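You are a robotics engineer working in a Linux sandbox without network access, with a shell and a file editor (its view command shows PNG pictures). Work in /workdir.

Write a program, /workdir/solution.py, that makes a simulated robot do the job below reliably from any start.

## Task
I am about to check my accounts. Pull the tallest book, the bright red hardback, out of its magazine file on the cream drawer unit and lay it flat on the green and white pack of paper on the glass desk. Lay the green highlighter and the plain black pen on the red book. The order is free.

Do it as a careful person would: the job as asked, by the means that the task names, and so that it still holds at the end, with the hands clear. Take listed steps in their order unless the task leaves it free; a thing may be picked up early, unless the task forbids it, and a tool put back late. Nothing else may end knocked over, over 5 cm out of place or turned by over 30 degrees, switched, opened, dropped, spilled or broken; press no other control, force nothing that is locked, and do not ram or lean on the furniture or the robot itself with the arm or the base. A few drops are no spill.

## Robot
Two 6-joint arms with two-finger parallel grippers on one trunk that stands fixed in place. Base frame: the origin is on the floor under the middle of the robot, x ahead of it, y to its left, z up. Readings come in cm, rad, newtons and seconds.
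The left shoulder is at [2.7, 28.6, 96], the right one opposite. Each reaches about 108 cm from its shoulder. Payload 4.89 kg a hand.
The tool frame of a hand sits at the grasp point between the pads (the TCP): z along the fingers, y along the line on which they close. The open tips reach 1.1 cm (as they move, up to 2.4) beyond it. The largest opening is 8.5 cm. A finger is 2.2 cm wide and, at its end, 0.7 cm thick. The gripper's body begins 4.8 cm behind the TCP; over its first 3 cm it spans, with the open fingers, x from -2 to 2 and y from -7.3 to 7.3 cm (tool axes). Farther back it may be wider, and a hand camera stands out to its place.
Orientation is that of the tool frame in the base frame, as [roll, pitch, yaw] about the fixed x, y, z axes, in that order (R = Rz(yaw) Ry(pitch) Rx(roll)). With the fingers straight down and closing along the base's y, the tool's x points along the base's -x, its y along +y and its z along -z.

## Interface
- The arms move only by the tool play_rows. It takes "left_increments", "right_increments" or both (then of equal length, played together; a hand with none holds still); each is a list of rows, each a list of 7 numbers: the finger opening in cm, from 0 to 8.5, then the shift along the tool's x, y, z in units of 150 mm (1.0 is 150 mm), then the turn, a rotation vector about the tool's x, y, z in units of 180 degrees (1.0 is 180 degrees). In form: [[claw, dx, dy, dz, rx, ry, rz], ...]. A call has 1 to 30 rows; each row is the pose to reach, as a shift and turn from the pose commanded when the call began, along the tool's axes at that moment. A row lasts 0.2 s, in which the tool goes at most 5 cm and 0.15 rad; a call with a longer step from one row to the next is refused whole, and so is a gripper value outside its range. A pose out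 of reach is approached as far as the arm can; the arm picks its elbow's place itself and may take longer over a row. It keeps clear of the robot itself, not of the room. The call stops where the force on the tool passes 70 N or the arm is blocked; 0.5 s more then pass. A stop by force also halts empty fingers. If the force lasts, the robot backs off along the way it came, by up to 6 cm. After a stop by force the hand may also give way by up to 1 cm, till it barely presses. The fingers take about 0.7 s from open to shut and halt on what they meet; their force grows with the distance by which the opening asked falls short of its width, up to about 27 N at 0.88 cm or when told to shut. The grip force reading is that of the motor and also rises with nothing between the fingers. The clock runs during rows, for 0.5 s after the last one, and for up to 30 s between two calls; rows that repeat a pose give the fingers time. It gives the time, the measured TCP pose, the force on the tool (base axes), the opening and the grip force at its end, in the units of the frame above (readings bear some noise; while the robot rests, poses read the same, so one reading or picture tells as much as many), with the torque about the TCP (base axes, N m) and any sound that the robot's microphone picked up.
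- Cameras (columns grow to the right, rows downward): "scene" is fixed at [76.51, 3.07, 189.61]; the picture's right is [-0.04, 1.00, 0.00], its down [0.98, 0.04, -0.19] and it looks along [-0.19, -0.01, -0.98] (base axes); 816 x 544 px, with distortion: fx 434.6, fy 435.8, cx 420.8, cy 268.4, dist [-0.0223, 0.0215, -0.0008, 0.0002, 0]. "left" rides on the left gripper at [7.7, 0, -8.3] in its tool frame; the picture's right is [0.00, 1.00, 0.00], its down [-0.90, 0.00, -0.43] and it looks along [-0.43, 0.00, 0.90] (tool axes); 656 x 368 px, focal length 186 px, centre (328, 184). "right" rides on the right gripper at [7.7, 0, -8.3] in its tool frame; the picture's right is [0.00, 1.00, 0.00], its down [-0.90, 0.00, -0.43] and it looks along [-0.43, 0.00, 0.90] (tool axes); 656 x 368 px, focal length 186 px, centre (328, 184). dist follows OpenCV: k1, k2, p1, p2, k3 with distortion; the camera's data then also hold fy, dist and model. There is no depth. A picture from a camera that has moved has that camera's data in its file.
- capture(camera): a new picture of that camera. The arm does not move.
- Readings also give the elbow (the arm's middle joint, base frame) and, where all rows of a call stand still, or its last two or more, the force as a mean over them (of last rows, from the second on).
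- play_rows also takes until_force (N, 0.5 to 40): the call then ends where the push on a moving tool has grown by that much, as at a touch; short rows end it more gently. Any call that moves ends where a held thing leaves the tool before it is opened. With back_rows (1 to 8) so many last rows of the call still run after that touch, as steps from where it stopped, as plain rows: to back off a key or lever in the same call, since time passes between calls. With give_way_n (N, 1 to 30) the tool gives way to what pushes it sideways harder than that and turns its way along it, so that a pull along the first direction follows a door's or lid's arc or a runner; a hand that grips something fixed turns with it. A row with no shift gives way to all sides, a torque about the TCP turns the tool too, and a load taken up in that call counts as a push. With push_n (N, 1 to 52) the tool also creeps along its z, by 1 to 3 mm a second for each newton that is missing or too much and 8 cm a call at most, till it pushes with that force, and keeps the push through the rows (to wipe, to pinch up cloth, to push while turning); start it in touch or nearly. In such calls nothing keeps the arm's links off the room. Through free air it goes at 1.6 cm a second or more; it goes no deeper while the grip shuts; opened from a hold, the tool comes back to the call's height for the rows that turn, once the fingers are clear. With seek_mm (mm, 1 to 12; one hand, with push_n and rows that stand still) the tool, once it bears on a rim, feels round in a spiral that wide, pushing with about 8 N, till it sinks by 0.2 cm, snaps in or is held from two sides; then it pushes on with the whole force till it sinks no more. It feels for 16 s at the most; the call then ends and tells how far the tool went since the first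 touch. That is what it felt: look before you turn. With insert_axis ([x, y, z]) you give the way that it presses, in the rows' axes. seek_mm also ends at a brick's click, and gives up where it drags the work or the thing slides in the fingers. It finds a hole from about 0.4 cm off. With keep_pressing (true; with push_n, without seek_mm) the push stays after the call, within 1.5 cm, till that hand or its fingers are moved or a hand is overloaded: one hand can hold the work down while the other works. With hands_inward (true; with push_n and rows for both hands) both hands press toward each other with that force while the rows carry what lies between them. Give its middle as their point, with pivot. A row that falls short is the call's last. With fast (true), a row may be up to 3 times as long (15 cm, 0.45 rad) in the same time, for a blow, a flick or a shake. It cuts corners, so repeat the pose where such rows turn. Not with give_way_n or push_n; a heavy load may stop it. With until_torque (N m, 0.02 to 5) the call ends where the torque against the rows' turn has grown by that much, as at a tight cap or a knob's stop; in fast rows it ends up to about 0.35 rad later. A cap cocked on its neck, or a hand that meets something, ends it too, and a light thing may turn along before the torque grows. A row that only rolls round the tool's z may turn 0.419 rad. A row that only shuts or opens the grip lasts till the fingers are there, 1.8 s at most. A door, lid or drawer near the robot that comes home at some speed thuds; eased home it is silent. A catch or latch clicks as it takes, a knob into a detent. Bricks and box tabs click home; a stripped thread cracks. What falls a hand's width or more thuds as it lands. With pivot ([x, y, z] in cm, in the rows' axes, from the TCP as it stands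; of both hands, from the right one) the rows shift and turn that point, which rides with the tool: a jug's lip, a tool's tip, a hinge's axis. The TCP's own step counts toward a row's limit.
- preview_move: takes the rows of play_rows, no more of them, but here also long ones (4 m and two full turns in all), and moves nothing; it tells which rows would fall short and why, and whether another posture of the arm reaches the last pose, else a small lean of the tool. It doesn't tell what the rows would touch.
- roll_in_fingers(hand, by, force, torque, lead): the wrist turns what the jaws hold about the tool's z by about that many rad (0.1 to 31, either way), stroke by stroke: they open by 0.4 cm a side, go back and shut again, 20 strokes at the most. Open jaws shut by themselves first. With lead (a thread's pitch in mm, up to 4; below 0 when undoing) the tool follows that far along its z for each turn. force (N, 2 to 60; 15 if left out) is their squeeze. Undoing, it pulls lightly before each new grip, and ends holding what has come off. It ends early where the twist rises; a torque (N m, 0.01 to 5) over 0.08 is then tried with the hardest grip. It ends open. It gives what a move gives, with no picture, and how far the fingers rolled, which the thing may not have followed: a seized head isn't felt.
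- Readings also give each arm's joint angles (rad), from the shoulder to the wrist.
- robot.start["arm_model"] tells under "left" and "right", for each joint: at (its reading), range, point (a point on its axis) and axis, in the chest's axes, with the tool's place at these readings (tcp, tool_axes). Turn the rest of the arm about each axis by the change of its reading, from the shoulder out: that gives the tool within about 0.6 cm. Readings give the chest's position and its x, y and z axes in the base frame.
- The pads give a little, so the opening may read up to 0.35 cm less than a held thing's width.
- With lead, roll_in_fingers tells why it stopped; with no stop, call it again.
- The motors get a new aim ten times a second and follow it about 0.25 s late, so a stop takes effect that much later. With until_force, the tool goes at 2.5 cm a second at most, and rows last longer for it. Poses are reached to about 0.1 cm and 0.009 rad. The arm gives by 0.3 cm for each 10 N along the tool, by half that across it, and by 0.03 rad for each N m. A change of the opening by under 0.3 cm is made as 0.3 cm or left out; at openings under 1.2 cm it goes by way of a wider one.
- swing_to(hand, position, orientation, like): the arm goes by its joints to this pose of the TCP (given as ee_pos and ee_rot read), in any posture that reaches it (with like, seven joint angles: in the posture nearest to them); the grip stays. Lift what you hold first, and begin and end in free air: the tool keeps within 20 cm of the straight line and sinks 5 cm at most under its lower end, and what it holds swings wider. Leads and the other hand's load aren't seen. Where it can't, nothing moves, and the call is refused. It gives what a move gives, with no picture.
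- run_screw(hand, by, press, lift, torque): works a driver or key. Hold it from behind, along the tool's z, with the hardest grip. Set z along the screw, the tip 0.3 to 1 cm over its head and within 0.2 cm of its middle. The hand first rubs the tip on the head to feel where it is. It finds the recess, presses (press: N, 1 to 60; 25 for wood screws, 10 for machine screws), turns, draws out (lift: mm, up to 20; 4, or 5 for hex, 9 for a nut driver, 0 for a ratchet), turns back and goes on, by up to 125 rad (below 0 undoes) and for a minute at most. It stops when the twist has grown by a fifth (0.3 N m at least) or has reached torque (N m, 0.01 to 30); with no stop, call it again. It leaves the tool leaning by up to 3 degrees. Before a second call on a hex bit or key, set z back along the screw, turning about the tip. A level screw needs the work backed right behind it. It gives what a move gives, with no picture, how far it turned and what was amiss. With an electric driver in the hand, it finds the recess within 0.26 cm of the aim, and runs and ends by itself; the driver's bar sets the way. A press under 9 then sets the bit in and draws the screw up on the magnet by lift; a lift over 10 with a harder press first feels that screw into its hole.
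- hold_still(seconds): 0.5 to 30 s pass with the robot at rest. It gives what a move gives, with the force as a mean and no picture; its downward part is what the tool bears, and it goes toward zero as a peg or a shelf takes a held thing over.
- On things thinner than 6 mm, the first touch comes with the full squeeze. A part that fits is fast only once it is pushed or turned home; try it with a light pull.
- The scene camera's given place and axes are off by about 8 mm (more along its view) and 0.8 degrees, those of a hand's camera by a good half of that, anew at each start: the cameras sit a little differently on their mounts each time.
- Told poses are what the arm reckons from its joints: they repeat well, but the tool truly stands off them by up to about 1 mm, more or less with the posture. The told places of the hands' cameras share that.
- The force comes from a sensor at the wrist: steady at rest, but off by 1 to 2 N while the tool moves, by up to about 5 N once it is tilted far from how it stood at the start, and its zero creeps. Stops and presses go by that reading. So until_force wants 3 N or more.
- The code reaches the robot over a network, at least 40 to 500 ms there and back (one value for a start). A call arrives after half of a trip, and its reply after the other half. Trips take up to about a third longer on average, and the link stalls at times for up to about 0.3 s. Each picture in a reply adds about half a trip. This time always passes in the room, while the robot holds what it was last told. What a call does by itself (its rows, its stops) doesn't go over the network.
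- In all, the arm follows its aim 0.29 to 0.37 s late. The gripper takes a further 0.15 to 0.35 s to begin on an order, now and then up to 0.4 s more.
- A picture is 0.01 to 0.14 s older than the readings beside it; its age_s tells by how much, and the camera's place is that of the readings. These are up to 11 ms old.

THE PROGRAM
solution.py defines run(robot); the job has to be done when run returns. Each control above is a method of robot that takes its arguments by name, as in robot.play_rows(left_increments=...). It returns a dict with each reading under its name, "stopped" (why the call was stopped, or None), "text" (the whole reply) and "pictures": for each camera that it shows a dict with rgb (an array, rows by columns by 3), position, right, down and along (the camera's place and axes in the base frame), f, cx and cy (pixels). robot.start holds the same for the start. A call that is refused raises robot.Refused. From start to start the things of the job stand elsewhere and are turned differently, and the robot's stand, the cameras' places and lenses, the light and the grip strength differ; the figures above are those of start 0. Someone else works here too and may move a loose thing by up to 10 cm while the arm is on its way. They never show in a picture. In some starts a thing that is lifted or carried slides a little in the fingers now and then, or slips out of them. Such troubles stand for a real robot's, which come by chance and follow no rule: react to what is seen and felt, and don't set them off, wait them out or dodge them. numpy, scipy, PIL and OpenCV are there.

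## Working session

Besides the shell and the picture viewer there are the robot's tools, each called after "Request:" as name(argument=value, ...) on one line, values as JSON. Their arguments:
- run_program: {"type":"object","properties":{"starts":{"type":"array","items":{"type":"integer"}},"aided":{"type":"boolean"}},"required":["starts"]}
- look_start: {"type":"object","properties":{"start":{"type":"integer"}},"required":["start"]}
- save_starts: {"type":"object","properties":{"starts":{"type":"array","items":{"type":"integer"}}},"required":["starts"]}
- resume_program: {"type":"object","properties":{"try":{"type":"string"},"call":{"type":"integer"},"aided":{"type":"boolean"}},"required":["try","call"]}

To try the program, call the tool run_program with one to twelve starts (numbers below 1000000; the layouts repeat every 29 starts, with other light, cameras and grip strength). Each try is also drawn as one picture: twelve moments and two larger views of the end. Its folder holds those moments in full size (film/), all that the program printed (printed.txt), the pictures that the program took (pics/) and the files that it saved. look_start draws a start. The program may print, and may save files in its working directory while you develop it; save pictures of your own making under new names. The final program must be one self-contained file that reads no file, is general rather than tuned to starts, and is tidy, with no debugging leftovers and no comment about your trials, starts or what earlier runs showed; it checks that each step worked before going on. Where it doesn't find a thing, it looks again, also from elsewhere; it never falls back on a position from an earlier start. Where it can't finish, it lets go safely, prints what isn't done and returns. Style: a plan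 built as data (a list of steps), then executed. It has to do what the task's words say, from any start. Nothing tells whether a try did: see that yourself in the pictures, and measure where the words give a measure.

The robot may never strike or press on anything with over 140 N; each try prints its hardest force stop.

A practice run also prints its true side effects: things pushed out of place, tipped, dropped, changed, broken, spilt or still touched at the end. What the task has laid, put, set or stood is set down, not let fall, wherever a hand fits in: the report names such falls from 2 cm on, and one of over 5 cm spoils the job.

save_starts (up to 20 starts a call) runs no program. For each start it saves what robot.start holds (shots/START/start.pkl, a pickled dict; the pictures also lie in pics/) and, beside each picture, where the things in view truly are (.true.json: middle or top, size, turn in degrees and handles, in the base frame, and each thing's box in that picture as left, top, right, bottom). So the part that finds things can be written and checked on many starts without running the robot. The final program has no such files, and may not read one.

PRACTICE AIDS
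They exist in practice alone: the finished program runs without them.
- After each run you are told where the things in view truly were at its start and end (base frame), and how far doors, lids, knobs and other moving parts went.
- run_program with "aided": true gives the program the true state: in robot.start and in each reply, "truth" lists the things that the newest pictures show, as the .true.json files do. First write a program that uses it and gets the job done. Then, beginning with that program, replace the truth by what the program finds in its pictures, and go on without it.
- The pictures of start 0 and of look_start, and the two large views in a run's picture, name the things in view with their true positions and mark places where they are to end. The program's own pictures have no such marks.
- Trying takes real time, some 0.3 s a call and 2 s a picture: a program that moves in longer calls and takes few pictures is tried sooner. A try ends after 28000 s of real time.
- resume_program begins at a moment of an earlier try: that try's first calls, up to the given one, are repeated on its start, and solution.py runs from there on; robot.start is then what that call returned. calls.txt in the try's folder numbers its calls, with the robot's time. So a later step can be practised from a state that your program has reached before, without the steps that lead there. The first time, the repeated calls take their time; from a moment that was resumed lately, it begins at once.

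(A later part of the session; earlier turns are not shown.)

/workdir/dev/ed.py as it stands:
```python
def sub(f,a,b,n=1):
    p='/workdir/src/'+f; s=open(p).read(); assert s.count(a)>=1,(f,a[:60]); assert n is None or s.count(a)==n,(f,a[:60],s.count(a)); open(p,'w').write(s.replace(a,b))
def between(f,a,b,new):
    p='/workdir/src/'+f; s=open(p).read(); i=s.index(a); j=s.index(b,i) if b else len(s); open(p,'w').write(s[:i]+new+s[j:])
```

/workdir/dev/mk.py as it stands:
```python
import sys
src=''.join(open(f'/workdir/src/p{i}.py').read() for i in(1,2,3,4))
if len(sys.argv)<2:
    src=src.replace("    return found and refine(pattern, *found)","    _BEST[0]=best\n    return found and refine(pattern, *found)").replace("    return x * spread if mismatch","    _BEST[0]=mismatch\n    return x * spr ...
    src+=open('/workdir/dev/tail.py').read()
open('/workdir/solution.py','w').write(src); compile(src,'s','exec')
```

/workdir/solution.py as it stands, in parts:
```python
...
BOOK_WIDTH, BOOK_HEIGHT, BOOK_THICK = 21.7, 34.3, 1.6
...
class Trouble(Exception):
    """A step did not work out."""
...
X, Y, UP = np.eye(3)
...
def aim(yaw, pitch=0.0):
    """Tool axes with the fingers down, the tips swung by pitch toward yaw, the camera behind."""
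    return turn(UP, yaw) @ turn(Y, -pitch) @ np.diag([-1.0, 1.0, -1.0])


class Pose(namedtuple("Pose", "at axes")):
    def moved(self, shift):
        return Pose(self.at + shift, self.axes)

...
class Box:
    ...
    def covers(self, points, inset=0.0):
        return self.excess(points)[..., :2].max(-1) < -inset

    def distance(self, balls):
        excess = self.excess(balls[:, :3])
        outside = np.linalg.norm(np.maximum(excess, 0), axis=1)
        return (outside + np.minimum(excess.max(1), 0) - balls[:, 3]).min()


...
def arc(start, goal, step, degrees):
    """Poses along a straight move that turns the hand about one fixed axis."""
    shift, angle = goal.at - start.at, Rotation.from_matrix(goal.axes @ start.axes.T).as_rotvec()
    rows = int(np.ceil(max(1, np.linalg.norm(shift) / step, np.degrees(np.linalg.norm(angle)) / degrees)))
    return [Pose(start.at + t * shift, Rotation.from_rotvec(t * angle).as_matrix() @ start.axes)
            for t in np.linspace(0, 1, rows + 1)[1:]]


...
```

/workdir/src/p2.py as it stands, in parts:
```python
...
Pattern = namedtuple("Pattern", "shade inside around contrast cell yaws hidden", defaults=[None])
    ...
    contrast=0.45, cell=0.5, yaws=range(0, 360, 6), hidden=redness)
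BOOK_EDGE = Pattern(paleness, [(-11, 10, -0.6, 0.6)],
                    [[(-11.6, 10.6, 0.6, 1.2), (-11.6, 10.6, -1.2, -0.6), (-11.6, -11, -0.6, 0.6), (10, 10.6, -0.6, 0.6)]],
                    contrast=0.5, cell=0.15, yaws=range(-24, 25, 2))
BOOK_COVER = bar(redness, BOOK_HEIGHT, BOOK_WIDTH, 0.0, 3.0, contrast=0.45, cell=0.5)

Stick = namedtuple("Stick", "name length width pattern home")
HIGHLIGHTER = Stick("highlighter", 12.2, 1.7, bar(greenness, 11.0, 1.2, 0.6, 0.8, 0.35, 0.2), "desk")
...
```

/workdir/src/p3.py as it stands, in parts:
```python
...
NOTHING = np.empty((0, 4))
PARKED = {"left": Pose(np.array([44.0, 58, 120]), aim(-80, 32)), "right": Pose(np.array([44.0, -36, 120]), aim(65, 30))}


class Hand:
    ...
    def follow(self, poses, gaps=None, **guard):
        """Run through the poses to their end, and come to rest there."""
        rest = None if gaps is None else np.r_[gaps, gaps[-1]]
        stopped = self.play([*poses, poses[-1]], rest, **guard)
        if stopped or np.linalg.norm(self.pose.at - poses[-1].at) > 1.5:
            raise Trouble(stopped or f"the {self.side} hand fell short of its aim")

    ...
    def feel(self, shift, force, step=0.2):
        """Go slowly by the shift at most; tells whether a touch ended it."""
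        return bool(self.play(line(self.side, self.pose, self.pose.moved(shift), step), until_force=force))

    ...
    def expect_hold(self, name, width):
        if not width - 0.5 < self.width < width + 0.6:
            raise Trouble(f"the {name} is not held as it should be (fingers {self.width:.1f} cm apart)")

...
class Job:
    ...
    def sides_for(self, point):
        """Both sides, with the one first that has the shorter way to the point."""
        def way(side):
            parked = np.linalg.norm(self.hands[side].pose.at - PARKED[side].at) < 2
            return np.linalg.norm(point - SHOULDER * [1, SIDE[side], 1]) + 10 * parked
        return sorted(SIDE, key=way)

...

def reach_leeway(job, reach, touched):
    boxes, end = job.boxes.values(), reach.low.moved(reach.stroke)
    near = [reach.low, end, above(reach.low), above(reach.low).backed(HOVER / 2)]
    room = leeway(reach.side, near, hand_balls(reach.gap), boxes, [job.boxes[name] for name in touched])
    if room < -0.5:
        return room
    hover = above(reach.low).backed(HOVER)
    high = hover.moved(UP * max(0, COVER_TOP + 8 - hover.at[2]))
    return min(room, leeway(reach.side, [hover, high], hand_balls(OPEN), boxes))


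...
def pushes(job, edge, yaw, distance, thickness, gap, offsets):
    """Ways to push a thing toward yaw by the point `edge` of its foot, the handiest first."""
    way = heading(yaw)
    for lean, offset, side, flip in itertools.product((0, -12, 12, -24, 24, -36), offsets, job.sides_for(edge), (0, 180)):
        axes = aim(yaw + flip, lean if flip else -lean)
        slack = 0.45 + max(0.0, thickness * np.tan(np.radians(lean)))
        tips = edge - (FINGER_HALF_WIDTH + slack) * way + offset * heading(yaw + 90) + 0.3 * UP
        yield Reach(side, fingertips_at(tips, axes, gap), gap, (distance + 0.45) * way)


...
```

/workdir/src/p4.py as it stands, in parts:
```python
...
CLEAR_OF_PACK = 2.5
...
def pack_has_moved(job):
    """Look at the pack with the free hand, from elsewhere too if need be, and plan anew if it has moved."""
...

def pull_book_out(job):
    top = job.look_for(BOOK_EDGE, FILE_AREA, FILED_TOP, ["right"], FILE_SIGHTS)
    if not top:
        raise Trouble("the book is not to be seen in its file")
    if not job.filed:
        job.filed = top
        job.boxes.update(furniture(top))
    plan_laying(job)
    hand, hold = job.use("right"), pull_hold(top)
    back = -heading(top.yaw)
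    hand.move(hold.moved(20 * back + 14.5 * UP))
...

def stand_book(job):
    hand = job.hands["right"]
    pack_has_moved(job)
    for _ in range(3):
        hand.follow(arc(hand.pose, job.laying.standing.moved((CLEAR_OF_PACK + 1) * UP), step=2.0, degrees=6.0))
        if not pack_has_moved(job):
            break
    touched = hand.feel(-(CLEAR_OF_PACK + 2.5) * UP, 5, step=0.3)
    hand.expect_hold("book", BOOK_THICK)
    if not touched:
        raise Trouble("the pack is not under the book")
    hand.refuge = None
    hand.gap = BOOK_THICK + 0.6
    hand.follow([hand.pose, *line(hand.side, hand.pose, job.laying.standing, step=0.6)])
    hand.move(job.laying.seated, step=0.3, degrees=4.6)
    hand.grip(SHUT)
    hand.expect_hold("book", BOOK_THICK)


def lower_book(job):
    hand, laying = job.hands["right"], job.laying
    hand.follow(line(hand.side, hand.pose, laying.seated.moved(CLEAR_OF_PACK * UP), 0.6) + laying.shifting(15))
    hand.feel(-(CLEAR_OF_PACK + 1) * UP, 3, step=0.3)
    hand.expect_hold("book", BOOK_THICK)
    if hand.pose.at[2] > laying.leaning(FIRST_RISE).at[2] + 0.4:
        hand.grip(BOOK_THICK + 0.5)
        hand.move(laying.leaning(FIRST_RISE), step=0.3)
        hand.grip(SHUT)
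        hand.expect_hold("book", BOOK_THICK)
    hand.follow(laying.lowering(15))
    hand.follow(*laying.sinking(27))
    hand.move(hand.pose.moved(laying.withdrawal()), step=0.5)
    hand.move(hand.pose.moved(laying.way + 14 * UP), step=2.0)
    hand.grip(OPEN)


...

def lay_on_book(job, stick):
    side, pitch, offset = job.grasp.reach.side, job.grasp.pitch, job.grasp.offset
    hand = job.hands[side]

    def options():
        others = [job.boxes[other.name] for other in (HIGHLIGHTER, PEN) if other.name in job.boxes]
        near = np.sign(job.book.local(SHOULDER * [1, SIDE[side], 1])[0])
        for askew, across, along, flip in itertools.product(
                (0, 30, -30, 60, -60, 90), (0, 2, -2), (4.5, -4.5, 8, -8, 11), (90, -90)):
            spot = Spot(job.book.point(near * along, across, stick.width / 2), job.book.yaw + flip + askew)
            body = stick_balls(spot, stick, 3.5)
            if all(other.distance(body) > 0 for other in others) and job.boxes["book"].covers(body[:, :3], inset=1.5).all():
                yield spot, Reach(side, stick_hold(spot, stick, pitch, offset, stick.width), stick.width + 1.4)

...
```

```bash
cd /workdir/dev; cat > e.py <<'E'
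from ed import *
between('p4.py','def stand_book','    hand.refuge = None\n    hand.gap = BOOK','''def stand_book(job):
    """Stand the book on the pack, and slide the fingers down it to a deeper hold."""
    hand = job.hands["right"]
    pack_has_moved(job)
    for _ in range(4):
        hand.follow(arc(hand.pose, job.laying.standing.moved((CLEAR_OF_PACK + 1) * UP), step=2.0, degrees=6.0))
        hand.expect_hold("book", BOOK_THICK)
        if not pack_has_moved(job) and hand.feel(-(CLEAR_OF_PACK + 2.5) * UP, 5, step=0.3):
            break
    else:
        raise Trouble("the pack is not under the book")
''')
sub('p4.py','''def pull_book_out(job):
''','''def pull_book_out(job):
    """Pinch the book's top edge, lift it over the front of its file and draw it back."""
''')
sub('p4.py','''def lower_book(job):
''','''def lower_book(job):
    """Set the book's foot near the pack's end, tip the book down flat and draw the lower finger out."""
''')
sub('p4.py','''def lay_on_book(job, stick):
''','''def lay_on_book(job, stick):
    """Carry the stick over the furniture to a free place on the cover, and let go once it touches."""
''')
sub('p4.py','''            if all(other.distance(body) > 0 for other in others) and job.boxes["book"].covers(body[:, :3], inset=1.5).all():
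''','''            on_cover = job.boxes["book"].covers(body[:, :3], inset=1.5).all()
            if on_cover and all(other.distance(body) > 0 for other in others):
''')
sub('p2.py','''BOOK_EDGE = Pattern(paleness, [(-11, 10, -0.6, 0.6)],
                    [[(-11.6, 10.6, 0.6, 1.2), (-11.6, 10.6, -1.2, -0.6), (-11.6, -11, -0.6, 0.6), (10, 10.6, -0.6, 0.6)]],
                    contrast=0.5, cell=0.15, yaws=range(-24, 25, 2))
''','''BOOK_EDGE = Pattern(
    paleness,
    inside=[(-11, 10, -0.6, 0.6)],
    around=[[(-11.6, 10.6, 0.6, 1.2), (-11.6, 10.6, -1.2, -0.6), (-11.6, -11, -0.6, 0.6), (10, 10.6, -0.6, 0.6)]],
    contrast=0.5, cell=0.15, yaws=range(-24, 25, 2))
''')
sub('p3.py','''PARKED = {"left": Pose(np.array([44.0, 58, 120]), aim(-80, 32)), "right": Pose(np.array([44.0, -36, 120]), aim(65, 30))}''','''PARKED = {"left": Pose(np.array([44.0, 58, 120]), aim(-80, 32)),
          "right": Pose(np.array([44.0, -36, 120]), aim(65, 30))}''')
sub('p3.py','''    for lean, offset, side, flip in itertools.product((0, -12, 12, -24, 24, -36), offsets, job.sides_for(edge), (0, 180)):
''','''    leans = (0, -12, 12, -24, 24, -36)
    for lean, offset, side, flip in itertools.product(leans, offsets, job.sides_for(edge), (0, 180)):
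''')
sub('p3.py','''def reach_leeway(job, reach, touched):
''','''def reach_leeway(job, reach, touched):
    """The least room along a reach; the fingers may meet the boxes named in `touched`."""
''')
E
python3 e.py; python3 mk.py final; awk 'length>120{print FILENAME": "FNR": "length}' ../solution.py; python3 -m pyflakes ../solution.py 2>&1 | head; wc -l ../solution.py; grep -n "open(\|pickle\|truth\|#" ../solution.py | cut -c1-150; export OMP_NUM_THREADS=1; python3 fake.py none 29 2; cp ../solution.py /workdir/dev/final_v1.py
```

```text
../solution.py: 677: 121
python3.13: No module named pyflakes
1109 ../solution.py
26:# ---------------------------------------------------------------- geometry
107:# ---------------------------------------------------------------- the robot's shape
210:# ---------------------------------------------------------------- seeing
278:# A pattern is the top view of a thing: rectangles (along, across) in which a shade is strong,
279:# and groups of rectangles around them, in each of which it must be weaker by at least `contrast`.
413:# ---------------------------------------------------------------- moving
416:LAST_DROP, HOVER = 2.2, 11.0    # a hand comes in along its fingers from the hover, then straight down
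491:# A sight is a way to look at a point: swerve from the shoulder's bearing, twist, lean, distance, step aside.
592:# ---------------------------------------------------------------- reaching down to things
594:# A reach brings the fingertips down at `low`; a push then goes on from there by `stroke`.
656:# ---------------------------------------------------------------- the survey
680:# ---------------------------------------------------------------- the book
682:PULL_PITCH = 52.0       # the wrist leans back this far to reach the top of the filed book
683:PULL_OFFSET = 2.0       # the TCP holds the top edge this far from its middle, toward the spine
685:SEAT_DEPTH = 1.3        # the TCP's depth below the top edge while the book is lowered
686:FOOT_OFFSET = 13.8      # the book's foot lies this far from the pack's middle, so its head overhangs
882:# ---------------------------------------------------------------- the highlighter and the pen
888:STRAY = 1.35            # away from where it belongs, a stick has to show this much more clearly
1054:# ---------------------------------------------------------------- the plan
1056:# A step runs its actions, each a function with its further arguments, until its check holds.
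1057:# The steps after a vital one cannot be done without it.
Counter({'Done.': 29}) pushes 6
```

Request:
run_program(starts=[1000,1001,1002,1003,1004,1005,1006,1007,1008,1009])

```text
start 1000: the program ran to its end; ended at 294 s after 132 calls; force stops 0; side effects: none; picture: runs/018_start1000/film.png
truly, at the start (base frame, cm): red hardback notebook middle [89.0, -7.8, 86.4], turned 0.0 degrees; ream of paper middle [50.0, 18.0, 82.6], turned 0.0 degrees; plain black pen middle [64.2, -7.5, 69.7], turned -107.0 degrees; highlighter middle [73.0, 11.8, 80.8], turned -22.0 degrees
truly, at the end (base frame, cm): red hardback notebook middle [49.8, 17.6, 86.0], turned 90.0 degrees; ream of paper middle [50.0, 18.0, 82.6], turned 0.0 degrees; plain black pen middle [54.7, 18.4, 87.4], turned -90.0 degrees; highlighter middle [45.7, 17.2, 87.6], turned 90.0 degrees; computer mouse middle [63.0, 47.0, 82.2], turned -82.0 degrees
truly, parts that move: dial turns from 0 (shut) to 355 (open) degrees: 0 at the start, 0 to 0 on the way, 0 at the end; computer power button slides from 0 (shut) to 2 (open) mm: -0 at the start, -0 to -0 on the way, -0 at the end; red hardback notebook cover turns from 0 (shut) to 185 (open) degrees: -0 at the start, -0 to -0 on the way, -0 at the end; maroon notebook cover turns from 0 (shut) to 180 (open) degrees: 0 at the start, 0 to 0 on the way, 0 at the end; lilac notebook cover turns from 0 (shut) to 180 (open) degrees: 0 at the start, 0 to 0 on the way, 0 at the end; white notebook cover turns from 0 (shut) to 180 (open) degrees: 0 at the start, 0 to 0 on the way, 0 at the end; tablet cover turns from 0 (shut) to 180 (open) degrees: -0 at the start, -0 to -0 on the way, -0 at the end; red diary cover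 turns from 0 (shut) to 185 (open) degrees: -0 at the start, -0 to -0 on the way, -0 at the end
Done.

start 1001: the program ran to its end; ended at 336 s after 146 calls; force stops 0; side effects: none; picture: runs/018_start1001/film.png
truly, at the start (base frame, cm): red hardback notebook middle [89.0, -7.8, 86.4], turned 0.0 degrees; ream of paper middle [49.5, 10.5, 82.6], turned 73.0 degrees; plain black pen middle [73.1, -10.5, 69.7], turned 82.0 degrees; highlighter middle [78.6, 12.3, 80.8], turned -175.0 degrees; mobile phone middle [75.0, 25.7, 80.5], turned -115.0 degrees
truly, at the end (base frame, cm): red hardback notebook middle [49.9, 10.4, 86.0], turned 164.0 degrees; ream of paper middle [49.5, 10.5, 82.6], turned 73.0 degrees; plain black pen middle [48.3, 6.0, 87.3], turned 164.0 degrees; highlighter middle [51.4, 14.5, 87.6], turned 164.0 degrees; computer mouse middle [63.0, 47.0, 82.2], turned -82.0 degrees
truly, parts that move: computer power button slides from 0 (shut) to 2 (open) mm: -0 at the start, -0 to -0 on the way, -0 at the end; dial turns from 0 (shut) to 355 (open) degrees: 0 at the start, 0 to 0 on the way, 0 at the end; red hardback notebook cover turns from 0 (shut) to 185 (open) degrees: -0 at the start, -0 to -0 on the way, -0 at the end; maroon notebook cover turns from 0 (shut) to 180 (open) degrees: 0 at the start, 0 to 0 on the way, 0 at the end; lilac notebook cover turns from 0 (shut) to 180 (open) degrees: 0 at the start, 0 to 0 on the way, 0 at the end; white notebook cover turns from 0 (shut) to 180 (open) degrees: 0 at the start, 0 to 0 on the way, 0 at the end; red diary cover turns from 0 (shut) to 185 (open) degrees: -0 at the start, -0 to -0 on the way, -0 at the end; pink exercise book cover turns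 from 0 (shut) to 185 (open) degrees: -0 at the start, -0 to -0 on the way, -0 at the end
Done.

start 1002: the program ran to its end; ended at 294 s after 133 calls; force stops 0; side effects: none; picture: runs/018_start1002/film.png
truly, at the start (base frame, cm): red hardback notebook middle [94.0, -7.8, 86.4], turned 0.0 degrees; ream of paper middle [55.0, 18.0, 82.6], turned 0.0 degrees; plain black pen middle [73.4, -10.2, 69.7], turned 65.0 degrees; highlighter middle [75.6, 2.4, 80.8], turned -20.0 degrees
truly, at the end (base frame, cm): red hardback notebook middle [54.7, 17.9, 86.0], turned 90.0 degrees; ream of paper middle [55.0, 18.0, 82.6], turned 0.0 degrees; plain black pen middle [59.6, 17.5, 87.4], turned -90.0 degrees; highlighter middle [50.4, 17.1, 87.6], turned 91.0 degrees
truly, parts that move: dial turns from 0 (shut) to 355 (open) degrees: 0 at the start, 0 to 0 on the way, 0 at the end; computer power button slides from 0 (shut) to 2 (open) mm: -0 at the start, -0 to -0 on the way, -0 at the end; red hardback notebook cover turns from 0 (shut) to 185 (open) degrees: -0 at the start, -0 to -0 on the way, -0 at the end; maroon notebook cover turns from 0 (shut) to 180 (open) degrees: 0 at the start, 0 to 0 on the way, 0 at the end; lilac notebook cover turns from 0 (shut) to 180 (open) degrees: 0 at the start, 0 to 0 on the way, 0 at the end; white notebook cover turns from 0 (shut) to 180 (open) degrees: 0 at the start, 0 to 0 on the way, 0 at the end; tablet cover turns from 0 (shut) to 180 (open) degrees: -0 at the start, -0 to -0 on the way, -0 at the end; red diary cover turns from 0 (shut) to 185 (open) degrees: -0 at the start, -0 to -0 on the way, -0 at the end
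Done.

start 1003: the program ran to its end; ended at 268 s after 132 calls; force stops 0; side effects: none; picture: runs/018_start1003/film.png
truly, at the start (base frame, cm): red hardback notebook middle [89.0, -7.8, 86.4], turned 0.0 degrees; ream of paper middle [50.0, 18.0, 82.6], turned 0.0 degrees; plain black pen middle [69.1, -8.0, 69.7], turned 30.0 degrees; highlighter middle [68.0, 0.9, 80.8], turned 23.0 degrees
truly, at the end (base frame, cm): red hardback notebook middle [49.8, 17.3, 86.0], turned 90.0 degrees; ream of paper middle [50.0, 18.0, 82.6], turned 0.0 degrees; plain black pen middle [54.5, 17.8, 87.4], turned 90.0 degrees; highlighter middle [45.5, 17.7, 87.6], turned -90.0 degrees; computer mouse middle [63.0, 47.0, 82.2], turned -82.0 degrees
truly, parts that move: dial turns from 0 (shut) to 355 (open) degrees: 0 at the start, 0 to 0 on the way, 0 at the end; red hardback notebook cover turns from 0 (shut) to 185 (open) degrees: -0 at the start, -0 to -0 on the way, -0 at the end; maroon notebook cover turns from 0 (shut) to 180 (open) degrees: 0 at the start, 0 to 0 on the way, 0 at the end; lilac notebook cover turns from 0 (shut) to 180 (open) degrees: 0 at the start, 0 to 0 on the way, 0 at the end; white notebook cover turns from 0 (shut) to 180 (open) degrees: 0 at the start, 0 to 0 on the way, 0 at the end; tablet cover turns from 0 (shut) to 180 (open) degrees: -0 at the start, -0 to -0 on the way, -0 at the end; red diary cover turns from 0 (shut) to 185 (open) degrees: -0 at the start, -0 to -0 on the way, -0 at the end; pink exercise book cover turns from 0 (shut) to 185 (open) degrees: -0 at the start, -0 to -0 on the way, -0 at the end
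Done.

start 1004: the program ran to its end; ended at 338 s after 156 calls; force stops 0; side effects: none; picture: runs/018_start1004/film.png
truly, at the start (base frame, cm): red hardback notebook middle [89.0, -7.8, 86.4], turned 0.0 degrees; ream of paper middle [49.4, 14.2, 82.6], turned -100.0 degrees; plain black pen middle [71.5, -7.5, 69.7], turned -91.0 degrees; highlighter middle [75.1, 10.4, 80.8], turned -160.0 degrees
truly, at the end (base frame, cm): red hardback notebook middle [50.0, 14.2, 86.0], turned 170.0 degrees; ream of paper middle [49.4, 14.2, 82.6], turned -100.0 degrees; plain black pen middle [49.0, 9.7, 87.3], turned 168.0 degrees; highlighter middle [51.2, 18.5, 87.6], turned 170.0 degrees; computer mouse middle [63.0, 47.0, 82.2], turned -82.0 degrees
truly, parts that move: dial turns from 0 (shut) to 355 (open) degrees: 0 at the start, 0 to 0 on the way, 0 at the end; computer power button slides from 0 (shut) to 2 (open) mm: -0 at the start, -0 to -0 on the way, -0 at the end; red hardback notebook cover turns from 0 (shut) to 185 (open) degrees: -0 at the start, -0 to 0.9 on the way, -0 at the end; maroon notebook cover turns from 0 (shut) to 180 (open) degrees: 0 at the start, 0 to 0 on the way, 0 at the end; lilac notebook cover turns from 0 (shut) to 180 (open) degrees: 0 at the start, 0 to 0 on the way, 0 at the end; white notebook cover turns from 0 (shut) to 180 (open) degrees: 0 at the start, 0 to 0 on the way, 0 at the end; red diary cover turns from 0 (shut) to 185 (open) degrees: -0 at the start, -0 to -0 on the way, -0 at the end; tablet cover turns from 0 (shut) to 180 (open) degrees: -0 at the start, -0 to -0 on the way, -0 at the end
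Done.

start 1005: the program ran to its end; ended at 325 s after 147 calls; force stops 0; side effects: none; picture: runs/018_start1005/film.png
truly, at the start (base frame, cm): red hardback notebook middle [94.0, -12.8, 86.4], turned 0.0 degrees; ream of paper middle [55.0, 13.0, 82.6], turned 0.0 degrees; plain black pen middle [76.2, -25.3, 69.7], turned 58.0 degrees; highlighter middle [88.9, -0.1, 80.8], turned -108.0 degrees
truly, at the end (base frame, cm): red hardback notebook middle [54.7, 13.1, 86.0], turned 90.0 degrees; ream of paper middle [55.0, 13.0, 82.6], turned 0.0 degrees; plain black pen middle [59.4, 13.4, 87.4], turned 91.0 degrees; highlighter middle [50.5, 13.7, 87.6], turned -89.0 degrees
truly, parts that move: dial turns from 0 (shut) to 355 (open) degrees: 0 at the start, 0 to 0 on the way, 0 at the end; computer power button slides from 0 (shut) to 2 (open) mm: -0 at the start, -0 to -0 on the way, -0 at the end; red hardback notebook cover turns from 0 (shut) to 185 (open) degrees: -0 at the start, -0 to -0 on the way, -0 at the end; maroon notebook cover turns from 0 (shut) to 180 (open) degrees: 0 at the start, 0 to 0 on the way, 0 at the end; lilac notebook cover turns from 0 (shut) to 180 (open) degrees: 0 at the start, 0 to 0 on the way, 0 at the end; white notebook cover turns from 0 (shut) to 180 (open) degrees: 0 at the start, 0 to 0 on the way, 0 at the end; tablet cover turns from 0 (shut) to 180 (open) degrees: -0 at the start, -0 to -0 on the way, -0 at the end; red diary cover turns from 0 (shut) to 185 (open) degrees: -0 at the start, -0 to -0 on the way, -0 at the end
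Done.

start 1006: the program ran to its end; ended at 356 s after 177 calls; force stops 0; side effects: none; picture: runs/018_start1006/film.png
truly, at the start (base frame, cm): red hardback notebook middle [89.0, -12.8, 86.4], turned 0.0 degrees; ream of paper middle [51.0, 9.9, 82.6], turned -101.0 degrees; plain black pen middle [70.4, -18.5, 69.7], turned 99.0 degrees; highlighter middle [75.4, 5.6, 80.8], turned 151.0 degrees
truly, at the end (base frame, cm): red hardback notebook middle [51.5, 10.0, 86.0], turned 170.0 degrees; ream of paper middle [51.0, 9.9, 82.6], turned -101.0 degrees; plain black pen middle [50.8, 5.4, 87.3], turned -10.0 degrees; highlighter middle [52.5, 14.3, 87.6], turned 170.0 degrees
truly, parts that move: computer power button slides from 0 (shut) to 2 (open) mm: -0 at the start, -0 to -0 on the way, -0 at the end; dial turns from 0 (shut) to 355 (open) degrees: 0 at the start, 0 to 0 on the way, 0 at the end; red hardback notebook cover turns from 0 (shut) to 185 (open) degrees: -0 at the start, -0 to -0 on the way, -0 at the end; maroon notebook cover turns from 0 (shut) to 180 (open) degrees: 0 at the start, 0 to 0.1 on the way, 0 at the end; lilac notebook cover turns from 0 (shut) to 180 (open) degrees: 0 at the start, 0 to 0 on the way, 0 at the end; white notebook cover turns from 0 (shut) to 180 (open) degrees: 0 at the start, 0 to 0 on the way, 0 at the end; red diary cover turns from 0 (shut) to 185 (open) degrees: -0 at the start, -0 to -0 on the way, -0 at the end; tablet cover turns from 0 (shut) to 180 (open) degrees: -0 at the start, -0 to -0 on the way, -0 at the end
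lay the black pen on the book: stopped in row 6 (right hand): the held thing left the tool; the commanded pose is now the measured one
Done.

start 1007: the program ran to its end; ended at 290 s after 131 calls; force stops 0; side effects: none; picture: runs/018_start1007/film.png
truly, at the start (base frame, cm): red hardback notebook middle [89.0, -2.8, 86.4], turned 0.0 degrees; ream of paper middle [50.0, 23.0, 82.6], turned 0.0 degrees; plain black pen middle [66.0, -16.1, 69.7], turned 116.0 degrees; highlighter middle [79.9, 18.2, 80.8], turned 14.0 degrees
truly, at the end (base frame, cm): red hardback notebook middle [49.9, 22.6, 86.0], turned 90.0 degrees; ream of paper middle [50.0, 23.0, 82.6], turned 0.0 degrees; plain black pen middle [54.9, 22.7, 87.4], turned -90.0 degrees; highlighter middle [45.8, 21.8, 87.6], turned 89.0 degrees; computer mouse middle [63.0, 52.0, 82.2], turned -82.0 degrees; mouse mat middle [62.5, 51.5, 80.2], turned -90.0 degrees
truly, parts that move: dial turns from 0 (shut) to 355 (open) degrees: 0 at the start, 0 to 0 on the way, 0 at the end; red hardback notebook cover turns from 0 (shut) to 185 (open) degrees: -0 at the start, -0 to -0 on the way, -0 at the end; maroon notebook cover turns from 0 (shut) to 180 (open) degrees: 0 at the start, 0 to 0 on the way, 0 at the end; lilac notebook cover turns from 0 (shut) to 180 (open) degrees: 0 at the start, 0 to 0 on the way, 0 at the end; white notebook cover turns from 0 (shut) to 180 (open) degrees: 0 at the start, 0 to 0 on the way, 0 at the end; tablet cover turns from 0 (shut) to 180 (open) degrees: -0 at the start, -0 to -0 on the way, -0 at the end; red diary cover turns from 0 (shut) to 185 (open) degrees: -0 at the start, -0 to -0 on the way, -0 at the end; yellow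 order book cover turns from 0 (shut) to 185 (open) degrees: -0 at the start, -0 to -0 on the way, -0 at the end
Done.

start 1008: the program ran to its end; ended at 264 s after 132 calls; force stops 0; side effects: none; picture: runs/018_start1008/film.png
truly, at the start (base frame, cm): red hardback notebook middle [89.0, -7.8, 86.4], turned 0.0 degrees; ream of paper middle [50.0, 18.0, 82.6], turned 0.0 degrees; plain black pen middle [68.2, -21.7, 69.7], turned -96.0 degrees; highlighter middle [73.4, 2.8, 80.8], turned -107.0 degrees
truly, at the end (base frame, cm): red hardback notebook middle [49.8, 17.7, 86.0], turned 89.0 degrees; ream of paper middle [50.0, 18.0, 82.6], turned 0.0 degrees; plain black pen middle [54.5, 17.8, 87.4], turned 90.0 degrees; highlighter middle [45.4, 18.5, 87.6], turned -91.0 degrees; computer mouse middle [63.0, 47.0, 82.2], turned -82.0 degrees
truly, parts that move: dial turns from 0 (shut) to 355 (open) degrees: 0 at the start, 0 to 0 on the way, 0 at the end; computer power button slides from 0 (shut) to 2 (open) mm: -0 at the start, -0 to -0 on the way, -0 at the end; red hardback notebook cover turns from 0 (shut) to 185 (open) degrees: -0 at the start, -0 to -0 on the way, -0 at the end; maroon notebook cover turns from 0 (shut) to 180 (open) degrees: 0 at the start, 0 to 0 on the way, 0 at the end; lilac notebook cover turns from 0 (shut) to 180 (open) degrees: 0 at the start, 0 to 0 on the way, 0 at the end; white notebook cover turns from 0 (shut) to 180 (open) degrees: 0 at the start, 0 to 0 on the way, 0 at the end; tablet cover turns from 0 (shut) to 180 (open) degrees: -0 at the start, -0 to -0 on the way, -0 at the end; red diary cover turns from 0 (shut) to 185 (open) degrees: -0 at the start, -0 to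 -0 on the way, -0 at the end
Done.

start 1009: the program ran to its end; ended at 351 s after 137 calls; force stops 0; side effects: none; picture: runs/018_start1009/film.png
truly, at the start (base frame, cm): red hardback notebook middle [89.0, -7.8, 86.4], turned 0.0 degrees; ream of paper middle [52.7, 10.5, 82.6], turned -92.0 degrees; plain black pen middle [67.6, -26.3, 69.7], turned -16.0 degrees; highlighter middle [69.7, 8.1, 80.8], turned -114.0 degrees
truly, at the end (base frame, cm): red hardback notebook middle [53.0, 10.6, 86.0], turned 179.0 degrees; ream of paper middle [52.7, 10.5, 82.6], turned -92.0 degrees; plain black pen middle [52.4, 6.1, 87.4], turned 179.0 degrees; highlighter middle [52.4, 15.1, 87.6], turned -1.0 degrees; computer mouse middle [63.0, 47.0, 82.2], turned -82.0 degrees
truly, parts that move: computer power button slides from 0 (shut) to 2 (open) mm: -0 at the start, -0 to -0 on the way, -0 at the end; dial turns from 0 (shut) to 355 (open) degrees: 0 at the start, 0 to 0 on the way, 0 at the end; yellow order book cover turns from 0 (shut) to 185 (open) degrees: -0 at the start, -0 to -0 on the way, -0 at the end; red hardback notebook cover turns from 0 (shut) to 185 (open) degrees: -0 at the start, -0 to -0 on the way, -0 at the end; maroon notebook cover turns from 0 (shut) to 180 (open) degrees: 0 at the start, 0 to 0 on the way, 0 at the end; lilac notebook cover turns from 0 (shut) to 180 (open) degrees: 0 at the start, 0 to 0 on the way, 0 at the end; white notebook cover turns from 0 (shut) to 180 (open) degrees: 0 at the start, 0 to 0 on the way, 0 at the end; red diary cover turns from 0 (shut) to 185 (open) degrees: -0 at the start, -0 to -0 on the way, -0 at the end
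Done.
```

View /workdir/runs/018_start1006/film.png

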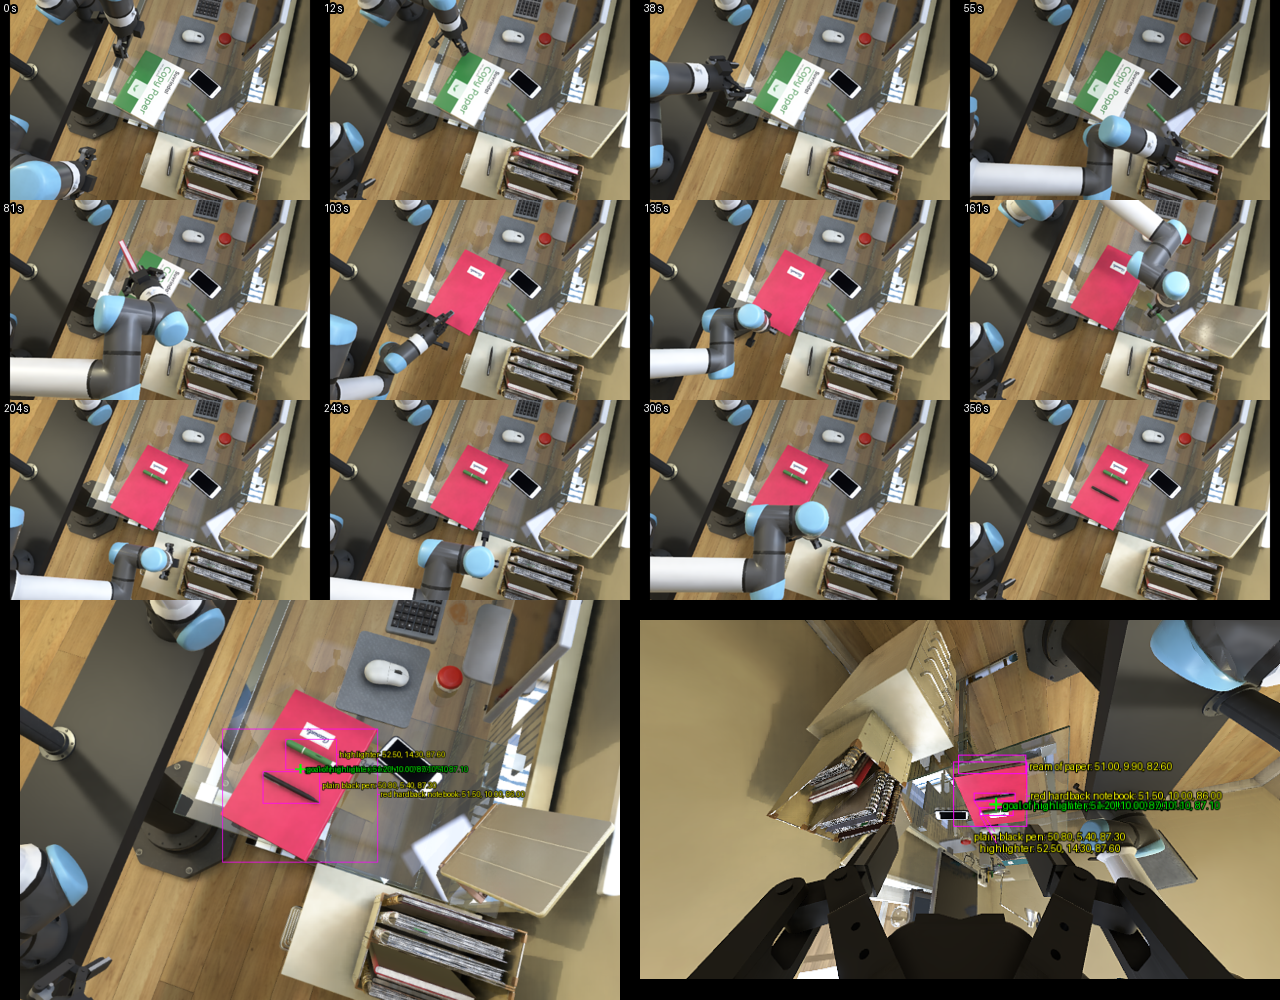

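```bash
cd /workdir; cmp solution.py dev/final_v1.py && echo same; wc -l solution.py; grep -n -i -E "open\(|truth|imwrite|pickle|start [0-9]|trial|debug" solution.py; sed -n 1,80p solution.py
```

```text
same
1109 solution.py
347:        trial, total = shifted(x), 0.0
349:            shade, seen = view.sample(layer, (trial.at + points @ turn(UP, trial.yaw).T)[None]).sum((0, 1))
"""Lay the red hardback on the pack of paper, then the highlighter and the black pen on the book.

Lengths are in cm, angles in degrees (joints in rad), places in the robot's base frame.
"""
import itertools
from collections import namedtuple

import cv2
import numpy as np
from scipy.optimize import minimize
from scipy.spatial.transform import Rotation

UNIT_TOP, DESK_TOP = 69.0, 80.0
PACK_LENGTH, PACK_WIDTH, PACK_TOP = 30.0, 21.2, DESK_TOP + 5.2
BOOK_WIDTH, BOOK_HEIGHT, BOOK_THICK = 21.7, 34.3, 1.6
FILED_TOP = UNIT_TOP + 0.3 + BOOK_HEIGHT
COVER_TOP = PACK_TOP + BOOK_THICK
OPEN, SHUT = 8.5, 0.0
FINGER_HALF_WIDTH = 1.1


class Trouble(Exception):
    """A step did not work out."""


# ---------------------------------------------------------------- geometry

X, Y, UP = np.eye(3)


def heading(yaw):
    return np.array([np.cos(np.radians(yaw)), np.sin(np.radians(yaw)), 0.0])


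def turn(axis, degrees):
    return Rotation.from_rotvec(np.radians(degrees) * axis).as_matrix()


def at_height(point, z):
    return np.array([point[0], point[1], z], float)


def aim(yaw, pitch=0.0):
    """Tool axes with the fingers down, the tips swung by pitch toward yaw, the camera behind."""
    return turn(UP, yaw) @ turn(Y, -pitch) @ np.diag([-1.0, 1.0, -1.0])


class Pose(namedtuple("Pose", "at axes")):
    def moved(self, shift):
        return Pose(self.at + shift, self.axes)

    def backed(self, distance):
        return self.moved(-distance * self.axes[:, 2])


class Spot(namedtuple("Spot", "at yaw")):
    """A level frame: the middle of a thing and the heading of its length."""

    def point(self, along, across=0.0, up=0.0):
        return self.at + turn(UP, self.yaw) @ [along, across, up]

    def local(self, points):
        return (points - self.at) @ turn(UP, self.yaw)

    def near(self, other, distance, degrees):
        askew = abs((self.yaw - other.yaw + 90) % 180 - 90)
        return np.linalg.norm(self.at - other.at) < distance and askew < degrees


class Box:
    """An upright box, given by its spans along and across a level frame and in height."""

    def __init__(self, frame, along, across, height):
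        self.spot = Spot(at_height(frame.point(np.mean(along), np.mean(across)), np.mean(height)), frame.yaw)
        self.axes = turn(UP, frame.yaw)
        self.half = np.ptp([along, across, height], axis=1) / 2
        self.top = height[1]

    @classmethod
    def around(cls, spot, length, width, height):
```

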